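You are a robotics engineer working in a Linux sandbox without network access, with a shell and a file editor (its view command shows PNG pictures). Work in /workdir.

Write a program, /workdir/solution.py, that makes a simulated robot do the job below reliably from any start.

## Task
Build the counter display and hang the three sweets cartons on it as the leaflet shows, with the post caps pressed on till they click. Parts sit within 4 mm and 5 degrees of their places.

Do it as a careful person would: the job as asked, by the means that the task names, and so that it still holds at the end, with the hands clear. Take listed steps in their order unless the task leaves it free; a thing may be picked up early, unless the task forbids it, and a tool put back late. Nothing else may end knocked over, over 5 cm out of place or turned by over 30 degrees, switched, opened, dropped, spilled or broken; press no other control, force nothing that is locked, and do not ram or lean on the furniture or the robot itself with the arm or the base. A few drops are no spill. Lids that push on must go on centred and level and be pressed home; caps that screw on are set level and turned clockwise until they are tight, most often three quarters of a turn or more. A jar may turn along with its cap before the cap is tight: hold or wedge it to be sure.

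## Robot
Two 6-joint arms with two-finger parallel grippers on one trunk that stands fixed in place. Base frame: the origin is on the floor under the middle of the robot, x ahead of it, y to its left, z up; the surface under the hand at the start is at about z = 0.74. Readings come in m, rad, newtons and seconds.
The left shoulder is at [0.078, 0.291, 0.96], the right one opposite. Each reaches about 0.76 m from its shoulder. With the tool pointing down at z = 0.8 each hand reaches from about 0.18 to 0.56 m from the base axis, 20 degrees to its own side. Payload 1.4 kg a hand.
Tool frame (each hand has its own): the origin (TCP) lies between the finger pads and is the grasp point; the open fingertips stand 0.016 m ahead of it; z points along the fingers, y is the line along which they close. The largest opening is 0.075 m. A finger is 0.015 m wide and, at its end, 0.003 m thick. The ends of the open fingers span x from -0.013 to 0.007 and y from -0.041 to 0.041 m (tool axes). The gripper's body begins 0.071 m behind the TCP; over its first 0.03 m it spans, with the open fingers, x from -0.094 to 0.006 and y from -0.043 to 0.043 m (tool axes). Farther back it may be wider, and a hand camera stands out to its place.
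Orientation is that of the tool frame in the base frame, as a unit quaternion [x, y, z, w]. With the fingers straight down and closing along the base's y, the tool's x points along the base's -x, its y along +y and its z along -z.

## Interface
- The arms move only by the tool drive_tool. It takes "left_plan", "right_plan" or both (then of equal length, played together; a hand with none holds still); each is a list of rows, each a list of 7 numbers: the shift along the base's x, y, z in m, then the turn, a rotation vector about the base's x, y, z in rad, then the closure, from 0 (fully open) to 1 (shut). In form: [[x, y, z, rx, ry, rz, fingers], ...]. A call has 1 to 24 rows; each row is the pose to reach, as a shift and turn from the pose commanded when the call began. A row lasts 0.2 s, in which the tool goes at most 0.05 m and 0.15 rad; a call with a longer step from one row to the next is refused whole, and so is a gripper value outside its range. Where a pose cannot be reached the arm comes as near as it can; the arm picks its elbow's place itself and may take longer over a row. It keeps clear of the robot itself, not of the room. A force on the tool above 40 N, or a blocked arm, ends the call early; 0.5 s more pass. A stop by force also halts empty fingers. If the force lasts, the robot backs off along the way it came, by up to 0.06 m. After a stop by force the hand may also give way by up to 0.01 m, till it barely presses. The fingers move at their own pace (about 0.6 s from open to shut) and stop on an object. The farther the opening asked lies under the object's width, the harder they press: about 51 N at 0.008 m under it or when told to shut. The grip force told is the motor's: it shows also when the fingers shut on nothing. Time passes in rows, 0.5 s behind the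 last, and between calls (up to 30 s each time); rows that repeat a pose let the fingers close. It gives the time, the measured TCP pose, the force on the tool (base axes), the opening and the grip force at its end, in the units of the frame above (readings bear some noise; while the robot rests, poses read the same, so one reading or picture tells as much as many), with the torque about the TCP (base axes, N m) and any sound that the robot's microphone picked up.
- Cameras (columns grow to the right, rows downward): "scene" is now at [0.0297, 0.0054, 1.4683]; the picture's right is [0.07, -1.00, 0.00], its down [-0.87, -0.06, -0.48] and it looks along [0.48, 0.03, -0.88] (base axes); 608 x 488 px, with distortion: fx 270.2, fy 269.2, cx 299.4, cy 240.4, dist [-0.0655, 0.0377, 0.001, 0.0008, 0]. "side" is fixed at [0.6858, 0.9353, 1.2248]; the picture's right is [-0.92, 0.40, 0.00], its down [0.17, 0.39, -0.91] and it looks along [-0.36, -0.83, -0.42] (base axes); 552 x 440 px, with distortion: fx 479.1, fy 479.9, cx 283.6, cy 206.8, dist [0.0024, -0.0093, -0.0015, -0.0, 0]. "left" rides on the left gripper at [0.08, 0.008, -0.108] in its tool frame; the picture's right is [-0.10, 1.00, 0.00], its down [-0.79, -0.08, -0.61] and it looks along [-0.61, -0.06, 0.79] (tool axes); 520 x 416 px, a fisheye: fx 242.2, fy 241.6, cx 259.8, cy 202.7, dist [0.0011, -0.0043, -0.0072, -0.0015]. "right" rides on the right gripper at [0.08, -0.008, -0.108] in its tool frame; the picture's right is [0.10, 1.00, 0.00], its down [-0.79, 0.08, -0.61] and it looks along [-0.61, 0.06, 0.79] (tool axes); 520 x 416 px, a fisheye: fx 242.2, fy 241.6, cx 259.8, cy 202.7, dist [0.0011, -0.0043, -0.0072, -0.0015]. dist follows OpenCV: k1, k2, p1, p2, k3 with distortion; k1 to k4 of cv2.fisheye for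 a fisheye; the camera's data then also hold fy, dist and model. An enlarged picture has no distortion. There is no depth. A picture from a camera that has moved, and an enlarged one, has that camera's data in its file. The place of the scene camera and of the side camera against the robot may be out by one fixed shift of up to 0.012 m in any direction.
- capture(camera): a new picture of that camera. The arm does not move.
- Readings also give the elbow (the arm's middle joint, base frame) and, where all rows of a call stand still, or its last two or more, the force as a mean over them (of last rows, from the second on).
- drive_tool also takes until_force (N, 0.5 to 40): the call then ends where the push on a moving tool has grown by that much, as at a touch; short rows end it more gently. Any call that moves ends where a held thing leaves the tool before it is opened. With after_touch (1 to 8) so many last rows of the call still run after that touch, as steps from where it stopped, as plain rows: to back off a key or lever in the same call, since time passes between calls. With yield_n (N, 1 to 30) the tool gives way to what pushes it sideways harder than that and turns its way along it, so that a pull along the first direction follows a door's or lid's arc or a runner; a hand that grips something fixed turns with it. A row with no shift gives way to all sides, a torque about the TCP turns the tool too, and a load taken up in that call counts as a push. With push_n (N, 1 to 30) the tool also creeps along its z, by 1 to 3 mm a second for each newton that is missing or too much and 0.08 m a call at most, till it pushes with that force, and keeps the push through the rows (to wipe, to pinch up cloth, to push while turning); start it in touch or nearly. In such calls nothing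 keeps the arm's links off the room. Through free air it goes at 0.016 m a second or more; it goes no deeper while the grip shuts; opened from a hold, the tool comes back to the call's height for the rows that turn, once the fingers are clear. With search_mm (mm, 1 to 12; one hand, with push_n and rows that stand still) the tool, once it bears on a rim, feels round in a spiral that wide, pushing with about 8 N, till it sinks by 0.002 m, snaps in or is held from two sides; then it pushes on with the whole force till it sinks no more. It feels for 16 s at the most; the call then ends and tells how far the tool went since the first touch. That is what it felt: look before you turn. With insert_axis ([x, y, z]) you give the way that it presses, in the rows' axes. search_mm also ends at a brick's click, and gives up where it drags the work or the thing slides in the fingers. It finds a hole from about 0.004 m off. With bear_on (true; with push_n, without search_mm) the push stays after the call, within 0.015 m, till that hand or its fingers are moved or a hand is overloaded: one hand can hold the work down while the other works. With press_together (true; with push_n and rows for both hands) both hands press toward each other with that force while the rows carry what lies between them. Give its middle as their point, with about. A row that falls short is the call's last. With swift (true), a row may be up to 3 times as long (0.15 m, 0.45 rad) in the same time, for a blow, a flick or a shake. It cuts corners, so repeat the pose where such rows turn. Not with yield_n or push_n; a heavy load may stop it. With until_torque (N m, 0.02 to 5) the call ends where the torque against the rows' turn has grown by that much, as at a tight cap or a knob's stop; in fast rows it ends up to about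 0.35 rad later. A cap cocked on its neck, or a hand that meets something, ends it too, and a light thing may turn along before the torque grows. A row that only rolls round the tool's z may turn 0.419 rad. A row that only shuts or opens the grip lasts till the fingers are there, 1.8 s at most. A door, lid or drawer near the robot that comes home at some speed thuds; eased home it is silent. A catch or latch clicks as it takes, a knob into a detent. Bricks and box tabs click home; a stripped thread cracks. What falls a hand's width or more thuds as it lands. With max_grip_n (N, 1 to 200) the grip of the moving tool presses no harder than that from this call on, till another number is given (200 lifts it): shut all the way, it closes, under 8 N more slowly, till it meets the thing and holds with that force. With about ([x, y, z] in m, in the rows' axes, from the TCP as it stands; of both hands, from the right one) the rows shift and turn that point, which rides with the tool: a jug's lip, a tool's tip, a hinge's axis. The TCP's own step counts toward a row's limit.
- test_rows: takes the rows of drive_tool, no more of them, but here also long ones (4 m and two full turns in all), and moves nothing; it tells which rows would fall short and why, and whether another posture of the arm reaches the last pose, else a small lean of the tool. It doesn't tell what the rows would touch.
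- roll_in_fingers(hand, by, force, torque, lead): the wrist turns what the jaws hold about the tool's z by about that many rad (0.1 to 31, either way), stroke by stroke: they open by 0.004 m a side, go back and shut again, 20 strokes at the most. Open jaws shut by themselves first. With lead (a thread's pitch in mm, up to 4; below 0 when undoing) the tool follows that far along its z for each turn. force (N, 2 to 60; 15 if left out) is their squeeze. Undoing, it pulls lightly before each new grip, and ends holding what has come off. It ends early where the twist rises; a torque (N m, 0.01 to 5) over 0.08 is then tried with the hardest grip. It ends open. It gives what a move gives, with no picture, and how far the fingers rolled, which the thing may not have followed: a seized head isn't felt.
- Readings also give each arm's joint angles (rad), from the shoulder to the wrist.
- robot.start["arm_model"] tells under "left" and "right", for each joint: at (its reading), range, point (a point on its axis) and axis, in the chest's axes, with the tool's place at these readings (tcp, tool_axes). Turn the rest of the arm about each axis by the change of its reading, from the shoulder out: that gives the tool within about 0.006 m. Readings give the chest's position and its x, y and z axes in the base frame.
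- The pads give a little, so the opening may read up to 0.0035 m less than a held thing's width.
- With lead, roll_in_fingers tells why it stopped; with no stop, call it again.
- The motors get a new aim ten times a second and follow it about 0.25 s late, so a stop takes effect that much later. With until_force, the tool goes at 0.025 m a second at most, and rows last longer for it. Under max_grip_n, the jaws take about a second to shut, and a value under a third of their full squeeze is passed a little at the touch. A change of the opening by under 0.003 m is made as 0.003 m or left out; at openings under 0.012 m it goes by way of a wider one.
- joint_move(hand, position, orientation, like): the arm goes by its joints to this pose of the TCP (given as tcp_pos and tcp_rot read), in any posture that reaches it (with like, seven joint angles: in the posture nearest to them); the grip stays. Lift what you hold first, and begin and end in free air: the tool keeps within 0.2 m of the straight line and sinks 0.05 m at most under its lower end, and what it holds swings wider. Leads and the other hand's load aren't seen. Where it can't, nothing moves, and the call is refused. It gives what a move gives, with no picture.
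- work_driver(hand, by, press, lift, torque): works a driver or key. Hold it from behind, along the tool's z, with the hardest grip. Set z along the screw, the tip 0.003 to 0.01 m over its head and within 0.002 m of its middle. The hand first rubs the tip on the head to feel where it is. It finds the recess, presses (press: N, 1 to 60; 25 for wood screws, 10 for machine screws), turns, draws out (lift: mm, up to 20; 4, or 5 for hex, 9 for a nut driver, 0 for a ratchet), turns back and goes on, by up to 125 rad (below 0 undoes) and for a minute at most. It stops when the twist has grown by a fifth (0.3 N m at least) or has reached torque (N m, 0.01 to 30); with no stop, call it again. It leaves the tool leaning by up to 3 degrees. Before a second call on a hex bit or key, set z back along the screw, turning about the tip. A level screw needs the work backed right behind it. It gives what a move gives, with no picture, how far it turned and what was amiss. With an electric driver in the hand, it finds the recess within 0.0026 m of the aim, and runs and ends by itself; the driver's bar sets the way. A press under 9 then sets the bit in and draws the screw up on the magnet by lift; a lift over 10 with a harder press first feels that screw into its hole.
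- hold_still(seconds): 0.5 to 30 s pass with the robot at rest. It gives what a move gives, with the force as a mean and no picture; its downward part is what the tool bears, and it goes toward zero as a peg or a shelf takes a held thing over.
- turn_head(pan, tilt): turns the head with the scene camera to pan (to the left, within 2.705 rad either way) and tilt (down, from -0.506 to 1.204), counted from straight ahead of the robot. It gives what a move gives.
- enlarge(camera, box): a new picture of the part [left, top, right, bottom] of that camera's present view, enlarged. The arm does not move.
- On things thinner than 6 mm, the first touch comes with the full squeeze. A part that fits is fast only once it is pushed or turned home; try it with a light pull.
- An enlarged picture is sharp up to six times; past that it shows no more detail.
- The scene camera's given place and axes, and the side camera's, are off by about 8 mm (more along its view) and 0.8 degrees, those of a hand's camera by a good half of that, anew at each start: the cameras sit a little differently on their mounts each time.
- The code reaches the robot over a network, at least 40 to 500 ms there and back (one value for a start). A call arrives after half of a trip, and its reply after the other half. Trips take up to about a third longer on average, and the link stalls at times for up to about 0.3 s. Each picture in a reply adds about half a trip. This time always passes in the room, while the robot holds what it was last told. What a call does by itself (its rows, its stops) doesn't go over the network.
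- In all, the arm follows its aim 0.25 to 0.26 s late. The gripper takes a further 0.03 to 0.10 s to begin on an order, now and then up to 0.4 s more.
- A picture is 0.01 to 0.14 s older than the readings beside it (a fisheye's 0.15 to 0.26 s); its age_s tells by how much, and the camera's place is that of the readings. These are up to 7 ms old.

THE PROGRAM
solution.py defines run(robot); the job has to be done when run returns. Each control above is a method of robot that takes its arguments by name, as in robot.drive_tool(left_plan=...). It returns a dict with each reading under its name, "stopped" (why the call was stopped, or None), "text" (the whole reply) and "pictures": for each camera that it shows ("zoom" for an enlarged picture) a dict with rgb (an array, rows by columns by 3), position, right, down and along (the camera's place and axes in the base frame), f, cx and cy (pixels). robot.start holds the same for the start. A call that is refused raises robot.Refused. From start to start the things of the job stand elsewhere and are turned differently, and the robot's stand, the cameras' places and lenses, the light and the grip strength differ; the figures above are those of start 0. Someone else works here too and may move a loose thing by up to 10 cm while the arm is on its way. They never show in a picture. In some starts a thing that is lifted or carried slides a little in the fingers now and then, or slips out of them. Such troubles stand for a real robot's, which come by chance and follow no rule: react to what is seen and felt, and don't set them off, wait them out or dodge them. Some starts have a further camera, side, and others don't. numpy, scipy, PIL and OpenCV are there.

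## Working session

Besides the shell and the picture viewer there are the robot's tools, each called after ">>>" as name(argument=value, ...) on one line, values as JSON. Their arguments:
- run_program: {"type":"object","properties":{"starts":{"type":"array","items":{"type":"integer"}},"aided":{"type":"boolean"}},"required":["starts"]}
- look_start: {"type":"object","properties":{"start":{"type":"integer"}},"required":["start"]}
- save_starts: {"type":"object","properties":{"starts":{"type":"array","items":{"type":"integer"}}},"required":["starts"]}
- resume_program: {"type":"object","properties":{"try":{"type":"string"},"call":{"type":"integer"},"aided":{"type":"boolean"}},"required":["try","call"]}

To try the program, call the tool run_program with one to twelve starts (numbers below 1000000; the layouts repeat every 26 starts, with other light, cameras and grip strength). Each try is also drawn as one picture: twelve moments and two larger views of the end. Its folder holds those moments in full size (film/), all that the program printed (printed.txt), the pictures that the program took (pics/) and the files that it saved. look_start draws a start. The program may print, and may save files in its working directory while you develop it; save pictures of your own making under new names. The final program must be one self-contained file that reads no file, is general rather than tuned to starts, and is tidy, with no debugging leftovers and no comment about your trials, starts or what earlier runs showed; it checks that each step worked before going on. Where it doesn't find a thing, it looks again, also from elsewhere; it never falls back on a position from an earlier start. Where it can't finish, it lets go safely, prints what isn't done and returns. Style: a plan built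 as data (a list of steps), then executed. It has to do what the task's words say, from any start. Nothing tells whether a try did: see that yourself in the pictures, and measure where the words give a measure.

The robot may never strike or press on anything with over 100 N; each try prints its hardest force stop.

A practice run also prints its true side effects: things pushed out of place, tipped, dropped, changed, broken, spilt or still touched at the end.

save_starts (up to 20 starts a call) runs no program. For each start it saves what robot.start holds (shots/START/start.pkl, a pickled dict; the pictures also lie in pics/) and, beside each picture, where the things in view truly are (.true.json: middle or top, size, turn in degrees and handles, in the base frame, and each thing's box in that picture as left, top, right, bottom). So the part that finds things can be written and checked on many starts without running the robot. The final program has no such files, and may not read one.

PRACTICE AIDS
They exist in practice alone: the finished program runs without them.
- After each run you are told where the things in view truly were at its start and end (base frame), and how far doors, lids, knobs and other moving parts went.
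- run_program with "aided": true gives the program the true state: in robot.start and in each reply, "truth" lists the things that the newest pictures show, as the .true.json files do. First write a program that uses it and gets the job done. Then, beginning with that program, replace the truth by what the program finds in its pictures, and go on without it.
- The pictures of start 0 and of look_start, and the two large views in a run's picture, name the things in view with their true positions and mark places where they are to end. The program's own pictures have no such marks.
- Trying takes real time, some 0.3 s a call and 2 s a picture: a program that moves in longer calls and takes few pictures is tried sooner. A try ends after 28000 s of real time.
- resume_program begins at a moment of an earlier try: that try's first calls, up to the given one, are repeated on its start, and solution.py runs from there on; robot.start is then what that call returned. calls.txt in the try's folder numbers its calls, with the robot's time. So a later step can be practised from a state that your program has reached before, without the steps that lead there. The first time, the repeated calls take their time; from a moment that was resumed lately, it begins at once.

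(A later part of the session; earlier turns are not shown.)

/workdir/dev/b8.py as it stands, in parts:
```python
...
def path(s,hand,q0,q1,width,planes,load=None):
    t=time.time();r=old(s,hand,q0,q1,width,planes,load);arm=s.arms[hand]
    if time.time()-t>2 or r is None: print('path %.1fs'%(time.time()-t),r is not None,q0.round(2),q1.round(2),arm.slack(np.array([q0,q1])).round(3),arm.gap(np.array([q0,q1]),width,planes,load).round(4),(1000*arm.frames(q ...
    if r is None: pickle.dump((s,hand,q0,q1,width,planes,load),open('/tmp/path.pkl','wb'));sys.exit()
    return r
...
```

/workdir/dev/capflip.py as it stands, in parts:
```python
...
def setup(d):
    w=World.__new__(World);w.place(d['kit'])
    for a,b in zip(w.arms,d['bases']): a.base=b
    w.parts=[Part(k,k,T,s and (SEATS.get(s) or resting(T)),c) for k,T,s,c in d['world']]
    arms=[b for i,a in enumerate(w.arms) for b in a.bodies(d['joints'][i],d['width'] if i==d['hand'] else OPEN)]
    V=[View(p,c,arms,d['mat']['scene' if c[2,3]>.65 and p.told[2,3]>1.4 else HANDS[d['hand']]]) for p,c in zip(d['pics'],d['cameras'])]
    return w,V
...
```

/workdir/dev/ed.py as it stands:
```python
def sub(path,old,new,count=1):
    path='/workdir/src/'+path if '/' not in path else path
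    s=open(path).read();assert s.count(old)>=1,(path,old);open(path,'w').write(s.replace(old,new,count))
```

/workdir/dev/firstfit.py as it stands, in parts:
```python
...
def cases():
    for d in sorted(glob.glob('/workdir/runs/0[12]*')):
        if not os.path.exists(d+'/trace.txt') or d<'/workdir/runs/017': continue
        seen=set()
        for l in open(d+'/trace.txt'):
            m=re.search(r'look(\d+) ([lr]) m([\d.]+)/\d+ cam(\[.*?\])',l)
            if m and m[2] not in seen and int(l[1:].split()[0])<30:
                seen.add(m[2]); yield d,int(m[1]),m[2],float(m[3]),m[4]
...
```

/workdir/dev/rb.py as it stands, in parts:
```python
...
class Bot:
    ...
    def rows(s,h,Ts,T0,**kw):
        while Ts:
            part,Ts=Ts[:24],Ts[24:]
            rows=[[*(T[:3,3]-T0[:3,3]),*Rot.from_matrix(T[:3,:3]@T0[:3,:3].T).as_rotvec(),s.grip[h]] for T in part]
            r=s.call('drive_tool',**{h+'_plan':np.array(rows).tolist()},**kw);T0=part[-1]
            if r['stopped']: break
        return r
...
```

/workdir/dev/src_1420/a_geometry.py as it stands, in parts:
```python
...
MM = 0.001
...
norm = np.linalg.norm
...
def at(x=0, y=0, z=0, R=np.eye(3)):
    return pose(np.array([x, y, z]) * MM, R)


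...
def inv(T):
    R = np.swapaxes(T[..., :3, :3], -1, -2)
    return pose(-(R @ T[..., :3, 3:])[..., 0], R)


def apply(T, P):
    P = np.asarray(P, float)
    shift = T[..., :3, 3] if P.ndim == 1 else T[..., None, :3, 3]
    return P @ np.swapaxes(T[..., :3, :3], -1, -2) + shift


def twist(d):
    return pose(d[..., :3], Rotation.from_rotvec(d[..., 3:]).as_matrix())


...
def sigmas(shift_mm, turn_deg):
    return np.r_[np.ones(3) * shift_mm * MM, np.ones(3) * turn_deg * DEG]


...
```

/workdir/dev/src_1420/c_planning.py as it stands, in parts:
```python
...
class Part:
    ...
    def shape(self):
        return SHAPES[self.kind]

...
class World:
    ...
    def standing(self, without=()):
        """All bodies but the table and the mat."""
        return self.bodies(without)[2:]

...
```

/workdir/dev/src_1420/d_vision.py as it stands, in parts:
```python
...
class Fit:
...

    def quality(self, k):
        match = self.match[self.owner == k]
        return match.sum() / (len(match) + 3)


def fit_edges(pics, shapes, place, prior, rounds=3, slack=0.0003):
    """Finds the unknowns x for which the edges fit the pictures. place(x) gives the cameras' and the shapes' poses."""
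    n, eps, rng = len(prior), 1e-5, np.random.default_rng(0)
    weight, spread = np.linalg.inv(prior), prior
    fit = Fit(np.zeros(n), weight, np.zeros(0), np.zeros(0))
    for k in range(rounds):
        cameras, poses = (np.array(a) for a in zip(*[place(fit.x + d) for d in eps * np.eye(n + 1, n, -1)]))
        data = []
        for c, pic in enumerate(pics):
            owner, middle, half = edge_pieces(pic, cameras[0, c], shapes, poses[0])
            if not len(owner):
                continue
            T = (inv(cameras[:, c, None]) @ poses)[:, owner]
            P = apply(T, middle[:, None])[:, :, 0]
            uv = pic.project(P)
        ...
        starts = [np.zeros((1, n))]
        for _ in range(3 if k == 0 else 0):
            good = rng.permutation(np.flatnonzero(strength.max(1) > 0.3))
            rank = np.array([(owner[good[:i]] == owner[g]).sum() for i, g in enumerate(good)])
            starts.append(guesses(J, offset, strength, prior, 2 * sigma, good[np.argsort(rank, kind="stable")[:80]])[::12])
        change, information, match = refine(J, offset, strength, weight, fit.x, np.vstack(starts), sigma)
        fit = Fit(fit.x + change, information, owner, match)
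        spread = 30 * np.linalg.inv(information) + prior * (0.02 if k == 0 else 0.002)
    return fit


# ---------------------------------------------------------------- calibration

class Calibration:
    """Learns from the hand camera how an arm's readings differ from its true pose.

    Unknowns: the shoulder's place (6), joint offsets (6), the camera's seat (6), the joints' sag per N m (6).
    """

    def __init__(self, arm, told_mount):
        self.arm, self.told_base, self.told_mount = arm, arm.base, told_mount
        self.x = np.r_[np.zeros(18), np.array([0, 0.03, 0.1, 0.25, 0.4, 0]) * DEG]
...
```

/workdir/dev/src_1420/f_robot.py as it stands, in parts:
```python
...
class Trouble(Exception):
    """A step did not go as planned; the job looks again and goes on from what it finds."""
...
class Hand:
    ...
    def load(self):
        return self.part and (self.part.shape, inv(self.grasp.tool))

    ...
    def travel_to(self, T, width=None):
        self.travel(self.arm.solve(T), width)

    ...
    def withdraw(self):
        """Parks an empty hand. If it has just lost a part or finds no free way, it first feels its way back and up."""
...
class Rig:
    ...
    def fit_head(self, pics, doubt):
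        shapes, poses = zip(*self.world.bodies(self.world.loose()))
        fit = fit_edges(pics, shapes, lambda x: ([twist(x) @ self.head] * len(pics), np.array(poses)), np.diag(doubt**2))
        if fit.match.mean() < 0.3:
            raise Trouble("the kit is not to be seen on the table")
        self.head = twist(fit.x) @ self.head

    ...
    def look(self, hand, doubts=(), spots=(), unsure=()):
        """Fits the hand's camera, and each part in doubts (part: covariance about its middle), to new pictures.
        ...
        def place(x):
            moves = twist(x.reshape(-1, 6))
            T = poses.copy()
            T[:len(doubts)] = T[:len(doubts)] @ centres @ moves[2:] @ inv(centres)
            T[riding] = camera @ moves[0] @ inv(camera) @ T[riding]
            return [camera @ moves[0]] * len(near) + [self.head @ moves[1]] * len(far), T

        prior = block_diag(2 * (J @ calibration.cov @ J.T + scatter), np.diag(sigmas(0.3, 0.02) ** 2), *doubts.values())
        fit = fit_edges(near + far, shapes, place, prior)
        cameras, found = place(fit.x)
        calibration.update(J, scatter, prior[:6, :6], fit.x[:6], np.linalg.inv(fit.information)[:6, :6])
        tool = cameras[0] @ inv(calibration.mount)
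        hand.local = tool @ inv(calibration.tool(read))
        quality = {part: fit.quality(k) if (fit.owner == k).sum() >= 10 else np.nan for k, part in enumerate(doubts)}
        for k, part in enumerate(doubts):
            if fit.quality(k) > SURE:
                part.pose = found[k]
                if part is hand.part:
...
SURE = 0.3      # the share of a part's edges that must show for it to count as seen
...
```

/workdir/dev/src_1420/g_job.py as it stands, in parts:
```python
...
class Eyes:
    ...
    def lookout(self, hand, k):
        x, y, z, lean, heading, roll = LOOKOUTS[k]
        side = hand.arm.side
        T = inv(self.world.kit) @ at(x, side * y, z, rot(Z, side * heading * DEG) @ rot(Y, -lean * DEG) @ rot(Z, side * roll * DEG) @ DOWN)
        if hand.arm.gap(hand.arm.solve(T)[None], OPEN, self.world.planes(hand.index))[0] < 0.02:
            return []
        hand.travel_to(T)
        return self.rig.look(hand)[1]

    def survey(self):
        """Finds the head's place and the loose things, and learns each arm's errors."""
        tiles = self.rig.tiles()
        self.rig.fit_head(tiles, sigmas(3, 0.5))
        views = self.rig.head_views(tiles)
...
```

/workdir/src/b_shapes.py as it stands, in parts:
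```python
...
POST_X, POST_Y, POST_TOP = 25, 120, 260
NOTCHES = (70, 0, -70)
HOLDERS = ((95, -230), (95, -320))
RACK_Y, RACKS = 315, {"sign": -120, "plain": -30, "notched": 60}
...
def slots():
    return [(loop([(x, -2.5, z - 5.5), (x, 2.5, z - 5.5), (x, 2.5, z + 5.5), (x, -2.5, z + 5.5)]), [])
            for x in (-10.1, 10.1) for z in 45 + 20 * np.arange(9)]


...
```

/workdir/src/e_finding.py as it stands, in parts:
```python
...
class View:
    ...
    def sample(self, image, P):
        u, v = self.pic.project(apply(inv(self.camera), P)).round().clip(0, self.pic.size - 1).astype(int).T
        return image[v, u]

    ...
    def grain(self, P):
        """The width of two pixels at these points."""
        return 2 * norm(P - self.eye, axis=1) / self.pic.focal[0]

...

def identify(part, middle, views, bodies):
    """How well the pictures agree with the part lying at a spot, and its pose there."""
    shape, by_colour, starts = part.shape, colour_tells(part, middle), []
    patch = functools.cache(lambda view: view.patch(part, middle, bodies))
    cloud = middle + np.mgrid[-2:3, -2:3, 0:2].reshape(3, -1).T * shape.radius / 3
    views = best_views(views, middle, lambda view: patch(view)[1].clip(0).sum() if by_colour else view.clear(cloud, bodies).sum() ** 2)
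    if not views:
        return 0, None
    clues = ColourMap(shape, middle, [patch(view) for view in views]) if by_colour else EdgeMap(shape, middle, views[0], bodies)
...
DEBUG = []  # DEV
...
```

```bash
cd /workdir; cat > /tmp/e4.py <<'E'
from ed import sub
sub('src/d_vision.py','''    def quality(self, k):
        match = self.match[self.owner == k]
        return match.sum() / (len(match) + 3)


def fit_edges(pics, shapes, place, prior, rounds=3, slack=0.0003):
''','''    def quality(self, k=None):
        """How well the pictures agree with one shape, or with all of them."""
        match = self.match if k is None else self.match[self.owner == k]
        return match.sum() / (len(match) + 3)


def fit_edges(pics, shapes, place, prior, start=0, slack=0.0003):
''')
sub('src/d_vision.py','''    fit = Fit(np.zeros(n), weight, np.zeros(0), np.zeros(0))
    for k in range(rounds):
''','''    fit = Fit(np.zeros(n) + start, weight, np.zeros(0), np.zeros(0))
    for k in range(3):
''')
sub('src/d_vision.py','''    return fit


# ---------------------------------------------------------------- calibration''','''    return fit


def fit_cameras(pics, shapes, place, prior):
    """As fit_edges, but it starts anew from other guesses for as long as the pictures agree poorly."""
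    fit = fit_edges(pics, shapes, place, prior)
    for start in np.random.default_rng(0).multivariate_normal(np.zeros(len(prior)), prior / 2, 12):
        if fit.quality() < 0.42:
            fit = max(fit, fit_edges(pics, shapes, place, prior, start), key=Fit.quality)
    return fit


# ---------------------------------------------------------------- calibration''')
sub('src/f_robot.py','''        fit = fit_edges(pics, shapes, lambda x: ([twist(x) @ self.head] * len(pics), np.array(poses)), np.diag(doubt**2))
        if fit.match.mean() < 0.3:''','''        fit = fit_cameras(pics, shapes, lambda x: ([twist(x) @ self.head] * len(pics), np.array(poses)), np.diag(doubt**2))
        if fit.quality() < SURE:''')
sub('src/f_robot.py','''        fit = fit_edges(near + far, shapes, place, prior)
''','''        fit = (fit_edges if doubts or spots else fit_cameras)(near + far, shapes, place, prior)
        if not (doubts or spots) and fit.quality() < SURE:
            raise Trouble(f"the {hand.name} hand's camera does not make out the kit")
''')
sub('src/g_job.py','''        hand.travel_to(T)
        return self.rig.look(hand)[1]
''','''        try:
            hand.travel_to(T)
            return self.rig.look(hand)[1]
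        except Trouble:
            hand.withdraw()
            return []
''')
E
PYTHONPATH=dev python3 /tmp/e4.py; grep -n 'rounds=' src/*.py; cd dev; cat > t23.py <<'E'
from firstfit import *
p,shapes,place,prior=load('/workdir/runs/024_start208',6)
t=time.time();f=fit_cameras([p],shapes,place,prior);print(f.quality(),f.x/sigmas(1,1),time.time()-t)
# how often does one try find the right lock, over all first looks and random true errors
rng=np.random.default_rng(1);R=[]
for d,k,h,m,c in list(cases())[-36:]:
    p,shapes,place,prior=load(d,k);good=fit_cameras([p],shapes,place,prior)
    for e in rng.multivariate_normal(np.zeros(6),prior*.8,3):
        pl=lambda x:place(x+good.x+e);a=fit_edges([p],shapes,pl,prior);b=fit_cameras([p],shapes,pl,prior)
        R.append([good.quality(),a.quality(),norm((a.x+e)[:3])*1e3,b.quality(),norm((b.x+e)[:3])*1e3])
R=np.array(R);print(len(R),'good min',R[:,0].min(),'first wrong',(R[:,2]>6).sum(),'still wrong',(R[:,4]>6).sum());print(R[R[:,2]>6].round(2))
E
OMP_NUM_THREADS=1 timeout 560 python3 t23.py 2>&1 | tail -32 | cut -c1-200
```

```text
0.5429891742400166 [-0.587  1.712 -3.969  0.201  2.194  2.856] 0.1998302936553955
108 good min 0.4533547493748223 first wrong 14 still wrong 1
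[[ 0.61  0.21 26.46  0.61  0.18]
 [ 0.61  0.31 15.17  0.61  0.1 ]
 [ 0.58  0.25 22.69  0.58  0.07]
 [ 0.51  0.19 16.42  0.51  0.18]
 [ 0.51  0.34 26.25  0.51  0.16]
 [ 0.63  0.15 52.63  0.34 20.94]
 [ 0.61  0.28 14.05  0.61  0.28]
 [ 0.51  0.16 14.91  0.51  0.27]
 [ 0.5   0.26 43.82  0.5   0.15]
 [ 0.5   0.16 30.53  0.5   0.11]
 [ 0.65  0.18 13.49  0.65  0.62]
 [ 0.53  0.31  9.56  0.53  0.01]
 [ 0.53  0.21 36.77  0.53  0.12]
 [ 0.57  0.18 47.65  0.57  0.14]]
```

```bash
cd /workdir; cat > /tmp/e5.py <<'E'
from ed import sub
sub('src/d_vision.py','''prior / 2, 12):
        if fit.quality() < 0.42:''','''prior / 2, 30):
        if fit.quality() < 0.44:''')
sub('src/f_robot.py','''and fit.quality() < SURE:
            raise Trouble(f"the {hand.name} hand's''','''and fit.quality() < 0.37:
            raise Trouble(f"the {hand.name} hand's''')
E
PYTHONPATH=dev python3 /tmp/e5.py; dev/tr.sh 024_start209 29 75 210 | grep -v 'miss' | cut -c1-210 | head -40; dev/tr.sh 024_start224 29 100 210 | grep -v 'miss' | cut -c1-210 | head -30
```

```text
[29 50] found red carton [-170.0,110.0,48.0] ERR[-0.1,-0.0,0.3] yaw-0 tilt 0/0 v0.84 m0.58(t0) v0.84 m0.58(t0) v0.84 m0.58(t0)
[29 50] found yellow carton [-114.0,-166.0,48.0] ERR[0.0,0.1,0.1] yaw1 tilt 0/0 v0.80 m0.57(t0) v0.80 m0.57(t0) v0.80 m0.57(t0)
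[29 50] found pink carton [-45.0,-528.0,8.0] ERR[0.0,-0.7,0.2] yaw-0 tilt 90/90 v0.82 m0.63(t90) v0.82 m0.63(t90) v0.82 m0.63(t89)
[29 50] way round 0.00 -0.50 1.00 
[29 50] found cap [-177.0,-127.0,8.0] ERR[0.2,0.1,-0.3] yaw1 tilt 0/0 v0.89 m0.66(t0) v0.89 m0.66(t0) v0.89 m0.66(t0)
[29 50] way round 0.00 0.00 0.00 
[29 50] found cap [-166.0,346.0,8.0] ERR[0.1,0.4,-0.4] yaw-1 tilt 0/0 v0.79 m0.59(t0) v0.79 m0.59(t0) v0.79 m0.62(t4)
[29 50] STATE 0 call 29
[30 50] leg post 1.6 right at [-5.0,0.0,167.0] z [0.97,0.0,-0.26] w24 -> socket 0 [25.0,120.0,10.0]
[33 71] look019 r m0.79/185 cam[1.8 0.1 -1.8 0.1 -0.6 0.1] | post q0.80 d[-0.5 0.3 0.0 -0.1 -0.1 -0.2] ERR[-0.5,0.3,0.0] yaw-0 tilt 0/0
[34 75] drive right 6 {'until_force': 12} F [-1.6,0.7,0.8] w 0.037 0.0 
[37 79] drive right 1 {'max_grip_n': 50.0} F [0.7,0.3,-0.1] w 0.0238 53.8 
[40 81] look020 r m0.78/238 cam[2.4 -1.6 -0.2 0.0 -0.0 -0.1] | post q0.72 d[2.0 -0.1 -0.3 -0.7 -0.6 -0.1] ERR[0.4,0.5,-0.6] yaw-0 tilt 2/2
[40 81] leg post 0.6 right at [-6.0,-1.0,168.0] z [0.96,0.01,-0.27] w24 -> socket 0 [25.0,120.0,10.0]
[42 85] look021 r m0.72/50 cam[-0.0 -1.6 -0.9 0.0 0.1 -0.1] | post q0.70 d[0.1 -0.1 -0.1 0.0 0.0 -0.0] ERR[2.5,-0.8,-0.8] yaw-1 tilt 1/1 | foot qnan d[0.0 0.0 0.0 0.0 0.0 0.0] ERR[-0.0,0.0,0.0] yaw0 tilt 0/0
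[45 89] probe 8.6
[46 91] drive right 3 {'until_force': 10} F [0.6,-0.6,-2.0] w 0.0238 54.2 
[47 92] entered 1.2 short 0
[52 95] look022 r m0.70/160 cam[-1.8 -1.4 0.4 -0.1 0.3 -0.4] | post q0.70 d[0.4 0.4 -0.3 -0.0 0.2 -0.3] ERR[0.4,0.4,-0.3] yaw-0 tilt 0/0
[52 95] sits post [ 0.4 0.4 -0.3 -0. 0.2 -0.3]
[52 95] STATE 1 call 52
[53 95] leg post 1.1 right at [-4.0,0.0,148.0] z [0.87,0.0,-0.5] w24 -> socket 1 [25.0,-120.0,10.0]
[56 102] look023 r m0.82/139 cam[0.9 0.4 0.7 -0.0 0.1 0.2] | post q0.83 d[-0.2 0.0 0.4 -0.0 -0.1 -0.1] ERR[-0.2,0.0,0.4] yaw-0 tilt 0/0
[57 105] drive right 6 {'until_force': 12} F [-0.6,0.1,0.4] w 0.0367 0.0 
[59 108] drive right 1 {'max_grip_n': 50.0} F [-0.2,0.7,0.3] w 0.0238 53.7 
[63 109] look024 r m0.75/272 cam[0.7 -0.2 0.6 0.1 0.1 0.1] | post q0.78 d[0.1 0.6 -2.2 -0.6 -0.0 0.0] ERR[-0.3,-0.1,0.4] yaw0 tilt 2/2
[63 109] leg post 0.4 right at [-4.0,-1.0,151.0] z [0.87,0.01,-0.5] w24 -> socket 1 [25.0,-120.0,10.0]
[66 115] look025 r m0.78/104 cam[-1.1 0.4 1.8 -0.1 -0.2 -0.1] | post q0.79 d[-3.6 -0.4 5.9 -0.0 -4.3 -0.6] ERR[-4.0,1.0,40.0] yaw-1 tilt 7/7 | foot qnan d[0.0 0.0 0.0 0.0 0.0 0.0] ERR[-0.0,0.0,0.0] yaw0 tilt 0/
[72 119] look026 r m0.64/235 cam[-0.0 0.1 1.0 -0.3 -0.4 0.1] | post q0.67 d[3.2 0.3 -0.8 0.4 -8.5 0.2] ERR[-5.7,-0.3,40.1] yaw-1 tilt 9/9 | foot q0.66 d[-0.3 0.2 0.4 -0.1 0.0 0.0] ERR[-0.3,0.2,0.4] yaw0 tilt 0/
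[29 52] found red carton [-148.0,-57.0,48.0] ERR[-0.1,-0.0,0.2] yaw-0 tilt 0/0 v0.77 m0.67(t0) v0.77 m0.67(t0) v0.77 m0.67(t0)
[29 52] found yellow carton [-95.0,-527.0,8.0] ERR[0.3,-0.8,0.2] yaw-0 tilt 90/90 v0.42 m0.64(t90) v0.42 m0.64(t90) v0.42 m0.64(t90)
[29 52] found pink carton [-173.0,-330.0,48.0] ERR[0.1,-0.3,-0.0] yaw0 tilt 0/0 v0.85 m0.52(t0) v0.85 m0.52(t0) v0.85 m0.52(t0)
[29 52] way round 0.00 -1.00 2.00 
[29 52] found cap [135.0,-178.0,8.0] ERR[0.3,-0.1,-0.4] yaw0 tilt 0/0 v0.88 m0.69(t0) v0.88 m0.69(t0) v0.87 m0.69(t0)
[29 52] way round 0.00 0.00 0.00 
[29 52] found cap [-130.0,154.0,8.0] ERR[0.2,0.3,-0.3] yaw0 tilt 0/0 v0.94 m0.65(t0) v0.94 m0.65(t0) v0.93 m0.65(t0)
[29 52] STATE 0 call 29
[30 52] leg post 1.2 right at [-4.0,0.0,148.0] z [0.87,0.0,-0.5] w24 -> socket 0 [25.0,120.0,10.0]
[33 73] look019 r m0.77/208 cam[2.1 -0.0 3.7 -0.0 0.1 0.3] | post q0.84 d[-0.2 0.3 0.3 -0.1 -0.1 -0.1] ERR[-0.2,0.3,0.3] yaw-0 tilt 0/0
[34 77] drive right 6 {'until_force': 12} F [-0.6,-0.6,0.0] w 0.037 0.1 
[37 81] drive right 1 {'max_grip_n': 50.0} F [0.5,0.2,0.2] w 0.0237 47.9 
[41 83] look020 r m0.73/353 cam[-0.5 -0.8 0.8 -0.0 0.0 0.0] | post q0.72 d[-1.3 0.7 1.9 -0.3 -0.2 -0.0] ERR[-0.2,0.5,20.5] yaw-0 tilt 1/1
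[41 83] leg post 0.4 right at [-3.0,-1.0,147.0] z [0.86,0.0,-0.5] w24 -> socket 0 [25.0,120.0,10.0]
[44 88] look021 r m0.76/147 cam[-2.0 -1.4 1.6 0.0 -0.1 -0.5] | post q0.79 d[0.1 -0.1 -0.2 -0.2 0.1 0.1] ERR[-0.2,1.8,20.9] yaw-0 tilt 5/5 | foot q0.74 d[-0.1 0.2 -0.0 0.0 -0.0 0.0] ERR[-0.1,0.2,0.0] yaw0 tilt 0
[49 93] look022 r m0.69/149 cam[-2.4 -1.9 -0.1 0.1 0.1 -0.7] | post q0.76 d[0.1 -0.3 -0.1 -0.7 -0.3 -0.1] ERR[-0.9,3.7,20.0] yaw-0 tilt 5/5 | foot q0.56 d[-0.2 0.9 0.0 -0.0 -0.0 0.0] ERR[-0.3,1.1,0.1] yaw0 tilt
[54 98] look023 r m0.68/139 cam[-2.4 -3.0 1.7 0.2 -0.0 -0.8] | post q0.76 d[-0.2 -0.9 -0.1 -1.6 0.5 -0.0] ERR[1.4,5.1,19.0] yaw-1 tilt 5/6 | foot qnan d[0.2 -0.0 0.2 0.0 0.0 -0.0] ERR[-0.1,1.0,0.2] yaw0 tilt 0/
[55 101] drive right 3 {} F [1.2,1.2,-2.3] w 0.0235 46.7 STOP 3 (right hand): the arm was blocked; the commanded pose is now the measured one
[58 106] look024 r m0.63/80 cam[-1.9 -1.3 0.8 0.2 -0.1 -0.4] | post q0.68 d[-0.3 0.9 -0.8 1.6 -0.2 -0.1] ERR[1.5,1.9,19.3] yaw-0 tilt 5/5 | foot qnan d[0.1 -0.0 0.1 0.0 0.0 -0.0] ERR[-0.1,1.0,0.2] yaw0 tilt 0/0
[62 112] probe 7.5
[63 114] drive right 3 {'until_force': 10} F [0.7,1.1,0.8] w 0.0237 47.8 STOP 2
[63 114] entered 22.2 short 0
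[66 116] look025 r m0.72/150 cam[-0.9 -0.3 0.7 0.0 -0.2 -0.1] | post q0.78 d[-1.4 0.4 -0.1 0.8 3.3 0.3] ERR[2.9,1.9,19.2] yaw0 tilt 6/6 | foot qnan d[0.1 -0.0 0.1 0.0 0.0 -0.0] ERR[0.0,0.0,0.4] yaw0 tilt 0/0
[70 121] look026 r m0.62/74 cam[-2.4 -1.9 0.5 0.3 -0.0 -0.4] | post q0.67 d[-0.6 -1.0 -0.1 -1.9 0.8 0.0] ERR[2.1,3.6,18.2] yaw-0 tilt 6/6 | foot qnan d[0.0 0.0 0.0 0.0 0.0 0.0] ERR[0.0,0.0,0.4] yaw0 tilt 0/0
[73 126] drive right 2 {} F [0.5,2.3,-2.2] w 0.0237 47.5 STOP 2 (right hand): the arm was blocked; the commanded pose is now the measured one
[75 126] look027 r m0.71/138 cam[0.1 0.6 -0.8 -0.0 0.1 0.1] | post q0.76 d[-0.7 1.0 -0.8 1.9 1.0 0.0] ERR[1.7,0.7,19.7] yaw0 tilt 5/5 | foot qnan d[0.1 -0.0 0.1 0.0 -0.0 -0.0] ERR[0.0,0.0,0.4] yaw0 tilt 0/0
[79 131] look028 r m0.62/73 cam[-1.7 -1.1 -0.0 0.2 0.0 -0.2] | post q0.67 d[-0.3 -0.6 -0.1 -1.0 -0.1 -0.1] ERR[2.4,2.2,19.5] yaw-0 tilt 6/6 | foot qnan d[0.0 0.0 0.0 0.0 0.0 0.0] ERR[0.0,0.0,0.4] yaw0 tilt 0/0
[80 133] drive right 3 {} F [1.1,2.4,-1.7] w 0.0237 48.1 STOP 3 (right hand): the arm was blocked; the commanded pose is now the measured one
[83 138] probe 8.3
[84 140] drive right 3 {'until_force': 10} F [0.2,1.5,1.6] w 0.0237 48.2 STOP 3
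```

```bash
cd /workdir/dev; cat > raw.py <<'E'
# raw.py scale gamma RUN:look ... : unmarked pictures of looks
import sys;sys.path[:0]=['/workdir/src']
from g_job import *
import pickle
k,g=float(sys.argv[1]),float(sys.argv[2]);rows=[]
for a in sys.argv[3:]:
    r,n=a.split(':');d=pickle.load(open('/workdir/runs/%s/looks/%03d.pkl'%(r,int(n)),'rb'))
    rows.append(np.hstack([cv2.resize((255*(p.rgb[...,::-1]/255.)**g).astype(np.uint8),(int(520*k),int(416*k)),interpolation=cv2.INTER_AREA) for p in d['pics']]))
w=max(i.shape[1] for i in rows);cv2.imwrite('/tmp/a.png',np.vstack([np.pad(i,((0,0),(0,w-i.shape[1]),(0,0))) for i in rows]))
E
python3 raw.py 0.9 0.7 024_start209:24 024_start209:25 024_start224:20 024_start224:21
```

```text
(no output)
```

View /tmp/a.png

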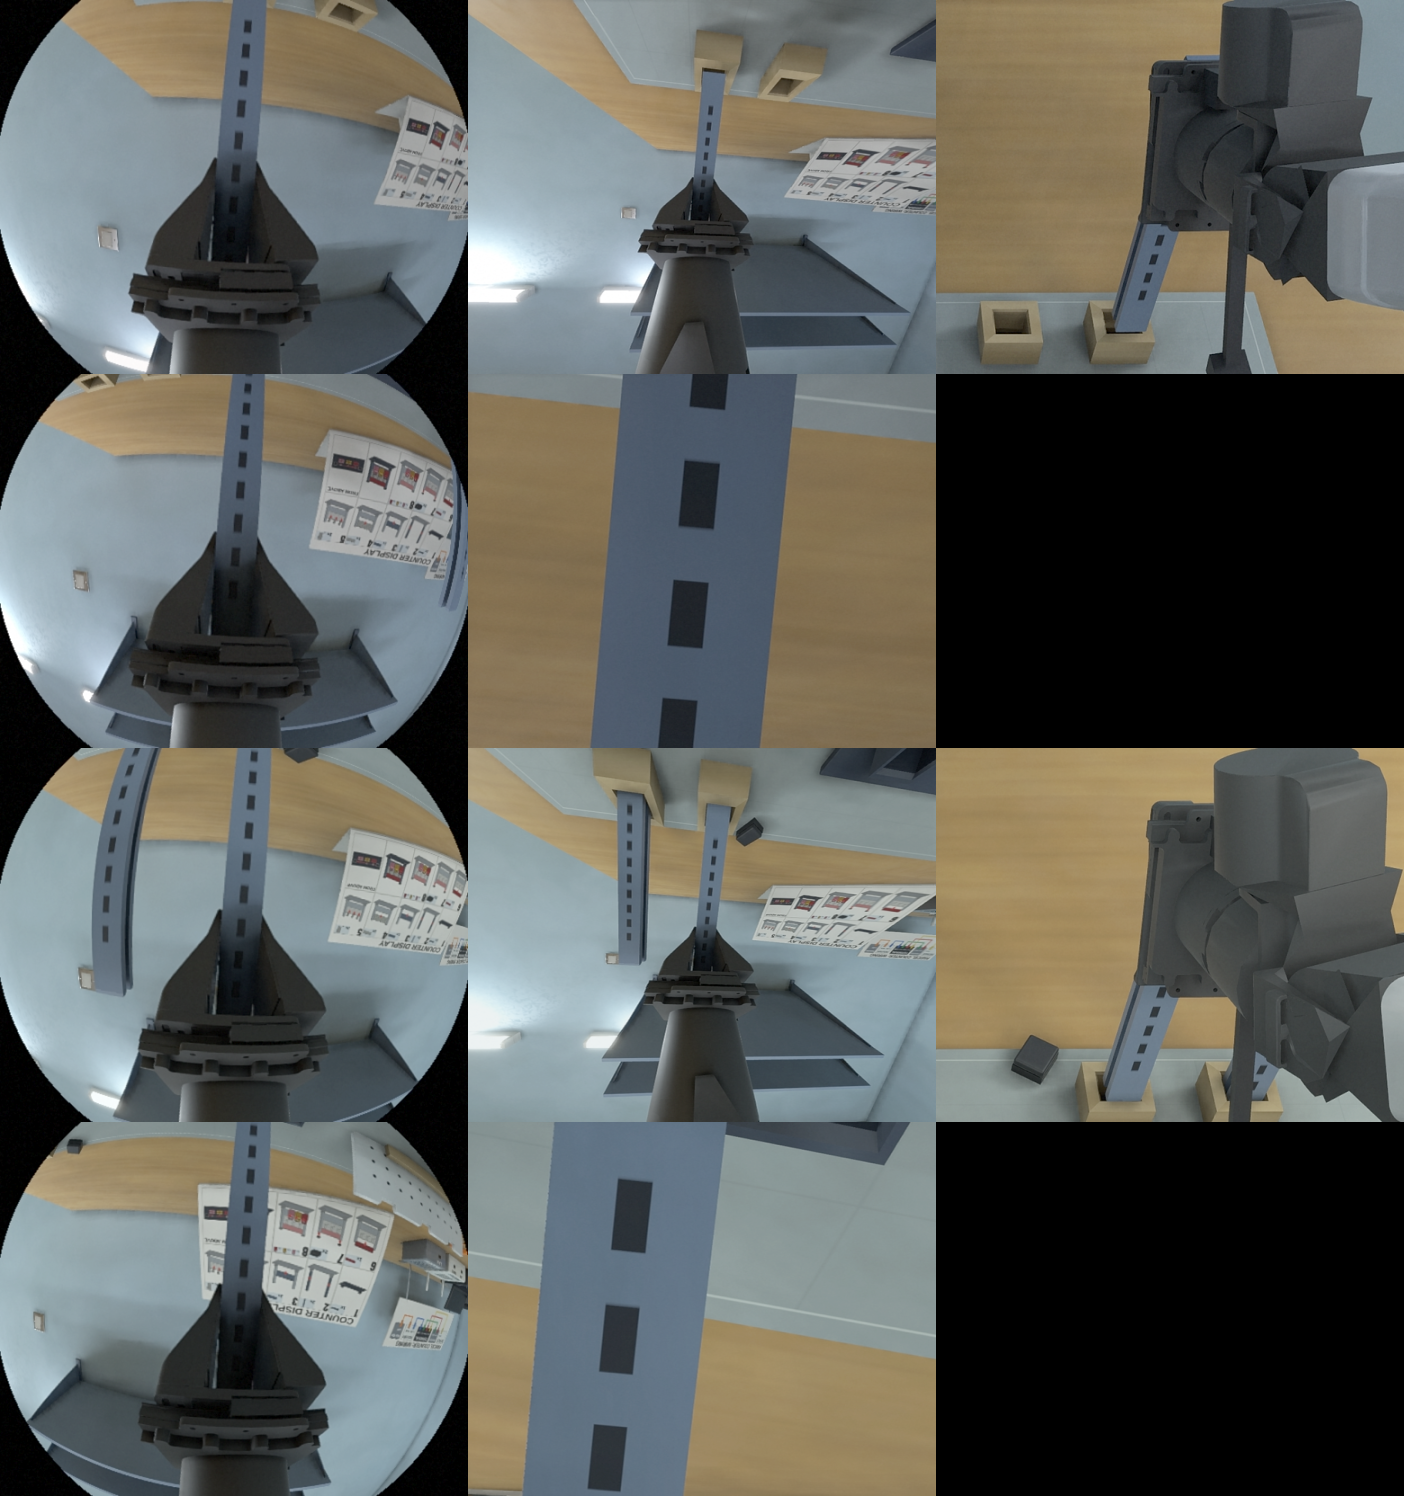

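```bash
cd /workdir; cat > /tmp/e6.py <<'E'
from ed import sub
sub('src/b_shapes.py','''            for x in (-10.1, 10.1) for z in 45 + 20 * np.arange(9)]''','''            for x in (-10.1, 10.1) for z in FIRST_SLOT + SLOT_PITCH * np.arange(SLOTS)]''')
sub('src/b_shapes.py','''NOTCHES = (70, 0, -70)
''','''FIRST_SLOT, SLOT_PITCH, SLOTS = 45, 20, 9
NOTCHES = (70, 0, -70)
''')
sub('src/e_finding.py','''def identify(part, middle, views, bodies):''','''def slot_shift(T, views, bodies):
    """By how many slots a post lies farther along than pose T has it. Its edges fit nearly as well at each of them."""
    most = 4
    heights = FIRST_SLOT + SLOT_PITCH * np.arange(-most, SLOTS + most)
    seen = np.zeros(len(heights))
    for view in views:
        eye = apply(inv(T), view.eye)
        P = apply(T, np.array([(10 * np.sign(eye[0]), y, z) for z in heights for y in (-6.5, 0, 6.5)]) * MM)
        left, slot, right = view.sample(view.colours[2], P).reshape(-1, 3).T
        face, facing = np.minimum(left, right), abs(eye[0]) / norm(P[1::3] - view.eye, axis=1)
        clear = view.clear(P, bodies).reshape(-1, 3).all(1) & (view.grain(P[1::3]) < 6 * MM * facing)
        dark = clear & (face - slot > 0.4) & (np.abs(left - right) < 0.25)
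        if dark.sum() > 1:
            seen += np.where(dark, 1, -1 * (clear & (face - slot < 0.15) & (face > np.median(face[dark]) - 0.4)))
    shifts = np.arange(-most, most + 1)
    DEBUG.append(seen)  # DEV
    return shifts[(sliding_window_view(seen, SLOTS).sum(1) - 0.2 * np.abs(shifts)).argmax()]


def identify(part, middle, views, bodies):''')
E
PYTHONPATH=dev python3 /tmp/e6.py; cd dev; cat > t24.py <<'E'
from capflip import *
import e_finding
n=collections.Counter()
for f in sorted(glob.glob('/workdir/runs/02[024]*/looks/0[0-4]*.pkl')+glob.glob('/workdir/runs/019*/looks/0[0-4]*.pkl')):
    d=pickle.load(open(f,'rb'))
    if d['kinds'][:1]!=['post'] or d['K'] is None: continue
    held=[i for i,(k,T,s,c) in enumerate(d['world']) if k=='post' and s is None and T is not None]
    if not held: continue
    d=load(f);w,V=setup(d);p=w.parts[held[0]];T=d['found'][0];c=apply(T,p.shape.centre)
    ts=[apply(inv(d['K']),t['centre']) for t in d['truth'] if t['name']=='grooved post']
    e=min((t-c for t in ts),key=norm)
    if norm(np.cross(e,T[:3,2]))>.012: continue
    k0=round((e@T[:3,2])/.02);r=[slot_shift(T@at(z=20*(k0+k)),V,w.standing([p]))+k for k in (1,2,-1,0)]
    n[len(d['kinds']),tuple(map(int,r))]+=1
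    if r[-1] or len(d['kinds'])==1 and any(r): print(f[14:-4],k0,r,len(V),e_finding.DEBUG[-1].astype(int))
print(*n.items(),sep='\n')
E
OMP_NUM_THREADS=1 timeout 560 python3 t24.py 2>&1 | tail -32 | cut -c1-200
```

```text
019_start132/looks/020 0 [np.int64(1), np.int64(1), np.int64(0), np.int64(0)] 2 [ 0  0  0  0  0  0  1  1  2  2  2  2  2  0 -2 -2  0]
019_start149/looks/033 -1 [np.int64(1), np.int64(2), np.int64(-1), np.int64(0)] 3 [0 0 0 0 0 0 0 0 0 0 0 0 0 0 0 0 0]
022_start158/looks/020 0 [np.int64(1), np.int64(1), np.int64(0), np.int64(0)] 3 [ 0  0  0  0  0  0  1  1  2  2  2  2  2  0 -2 -2 -2]
((1, (1, 1, 0, 0)), 2)
((2, (1, 1, 0, 0)), 3)
((1, (0, 0, 0, 0)), 45)
((2, (0, 0, 0, 0)), 34)
((2, (0, 0, -1, 0)), 27)
((1, (1, 2, -1, 0)), 1)
((2, (1, 2, -1, 0)), 4)
((2, (1, 1, -1, 0)), 11)
((2, (1, 2, 0, 0)), 2)
```

```bash
cd /workdir/dev; python3 raw.py 1.1 0.7 019_start132:20 022_start158:20
```

```text
(no output)
```

View /tmp/a.png

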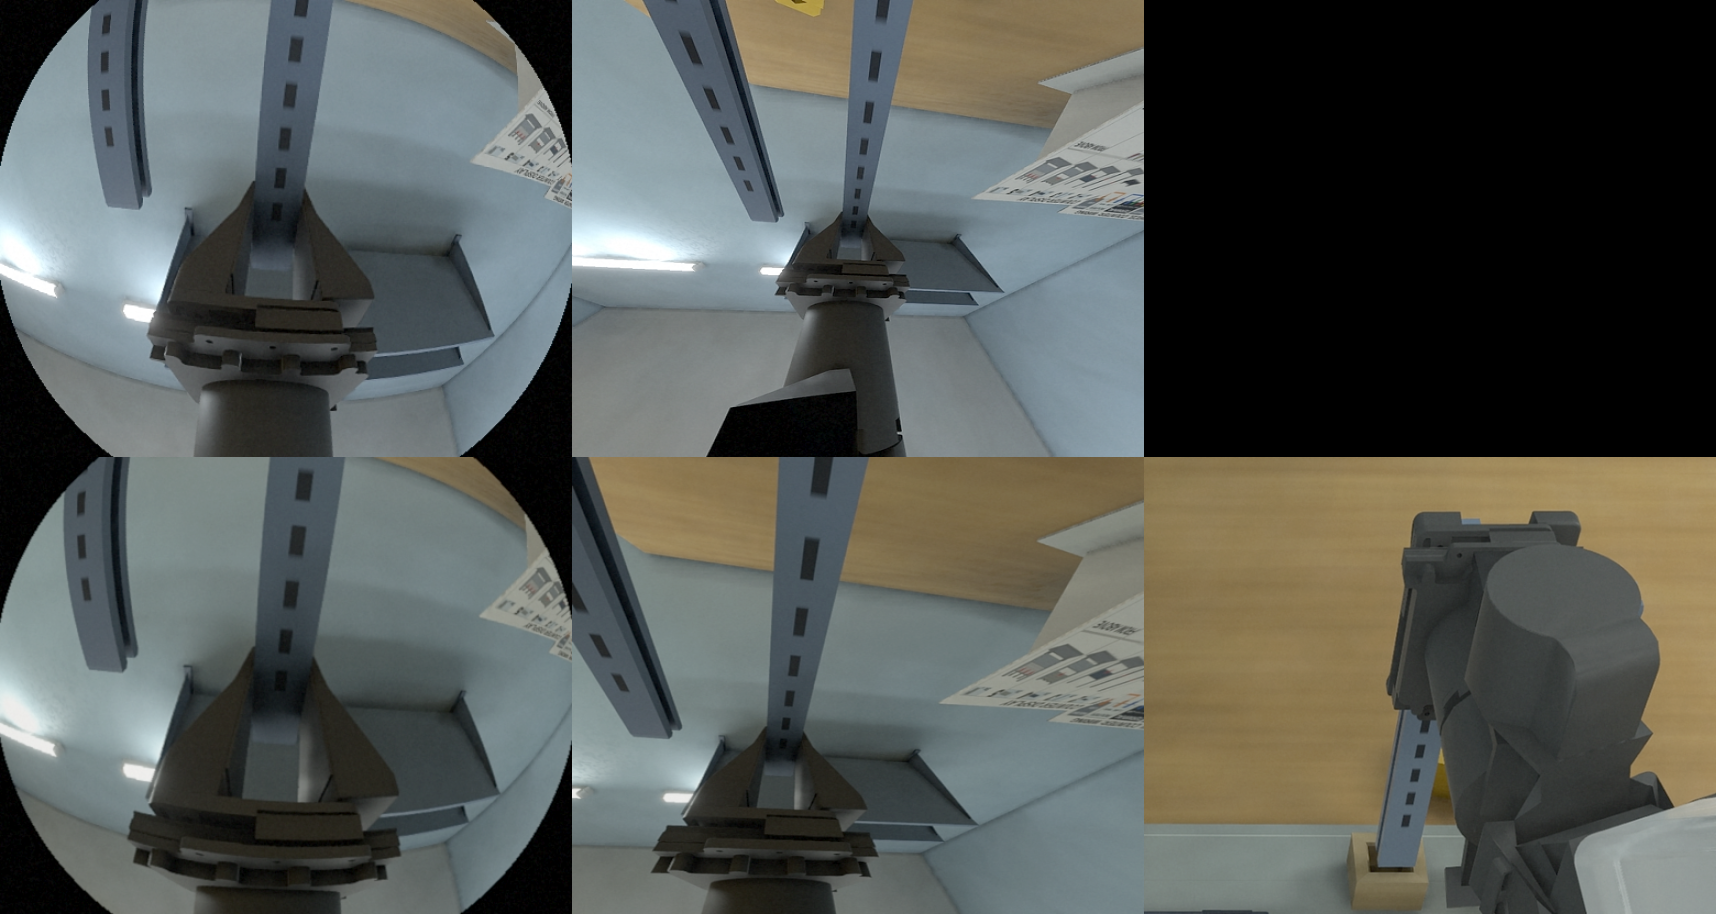

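```bash
cd /workdir/dev; cat > t25.py <<'E'
from capflip import *
R=[]
for f in sorted(glob.glob('/workdir/runs/02[024]*/looks/0[0-4]*.pkl')+glob.glob('/workdir/runs/019*/looks/0[0-4]*.pkl')):
    d=pickle.load(open(f,'rb'))
    if d['kinds'][:1]!=['post'] or d['K'] is None: continue
    held=[i for i,(k,T,s,c) in enumerate(d['world']) if k=='post' and s is None and T is not None]
    if not held: continue
    d=load(f);w,V=setup(d);p=w.parts[held[0]];T=d['found'][0];c=apply(T,p.shape.centre)
    ts=[apply(inv(d['K']),t['centre']) for t in d['truth'] if t['name']=='grooved post']
    e=min((t-c for t in ts),key=norm)
    if norm(np.cross(e,T[:3,2]))>.006: continue
    T=T@at(z=20*round((e@T[:3,2])/.02));heights=45+20*np.arange(-2,11);bodies=w.standing([p])
    for view in V:
        eye = apply(inv(T), view.eye)
        P = apply(T, np.array([(10 * np.sign(eye[0]), y, z) for z in heights for y in (-6.5, 0, 6.5)]) * MM)
        left, slot, right = view.sample(view.colours[2], P).reshape(-1, 3).T
        face, facing = np.minimum(left, right), abs(eye[0]) / norm(P[1::3] - view.eye, axis=1)
        clear = view.clear(P, bodies).reshape(-1, 3).all(1) & (view.grain(P[1::3]) < 6 * MM * facing)
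        dark = clear & (face - slot > 0.4) & (np.abs(left - right) < 0.25)
        if dark.sum()>1: R+=[(45<=h<=205,fc-np.median(face[dark]),fc-s,abs(l-r)) for h,fc,s,l,r,c in zip(heights,face,slot,left,right,clear) if c]
R=np.array(R)
for lo in np.arange(-2,.4,.3):
    m=(R[:,1]>lo)&(R[:,1]<=lo+.3)
    print('%.1f'%lo,*[(int((m&(R[:,0]==k)).sum()),np.percentile(R[m&(R[:,0]==k),2],[0,5,50,95,100]).round(2)) if (m&(R[:,0]==k)).any() else None for k in (1,0)])
E
OMP_NUM_THREADS=1 timeout 560 python3 t25.py 2>&1 | tail -12 | cut -c1-200
```

```text
-2.0 (52, array([0.02, 0.07, 0.42, 0.67, 0.84])) (9, array([-0.43, -0.42, -0.1 ,  0.25,  0.42]))
-1.7 (85, array([0.15, 0.3 , 0.5 , 0.74, 1.02])) (4, array([-0.41, -0.4 , -0.2 , -0.06, -0.06]))
-1.4 (72, array([0.13, 0.35, 0.58, 0.86, 1.11])) (9, array([-0.38, -0.35, -0.07,  0.03,  0.07]))
-1.1 (61, array([0.11, 0.41, 0.59, 0.95, 1.09])) (5, array([-0.26, -0.26, -0.16, -0.03, -0.  ]))
-0.8 (116, array([0.25, 0.55, 0.81, 1.04, 1.2 ])) (6, array([-0.25, -0.24, -0.06, -0.05, -0.05]))
-0.5 (72, array([0.3 , 0.56, 0.89, 1.08, 1.26])) (3, array([-0.21, -0.21, -0.21, -0.04, -0.02]))
-0.2 (598, array([0.71, 0.87, 1.05, 1.18, 1.32])) (125, array([-0.18, -0.04, -0.01,  0.01,  0.03]))
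0.1 (267, array([0.35, 0.87, 1.02, 1.15, 1.28])) (54, array([-0.07, -0.06, -0.01,  0.02,  0.05]))
```

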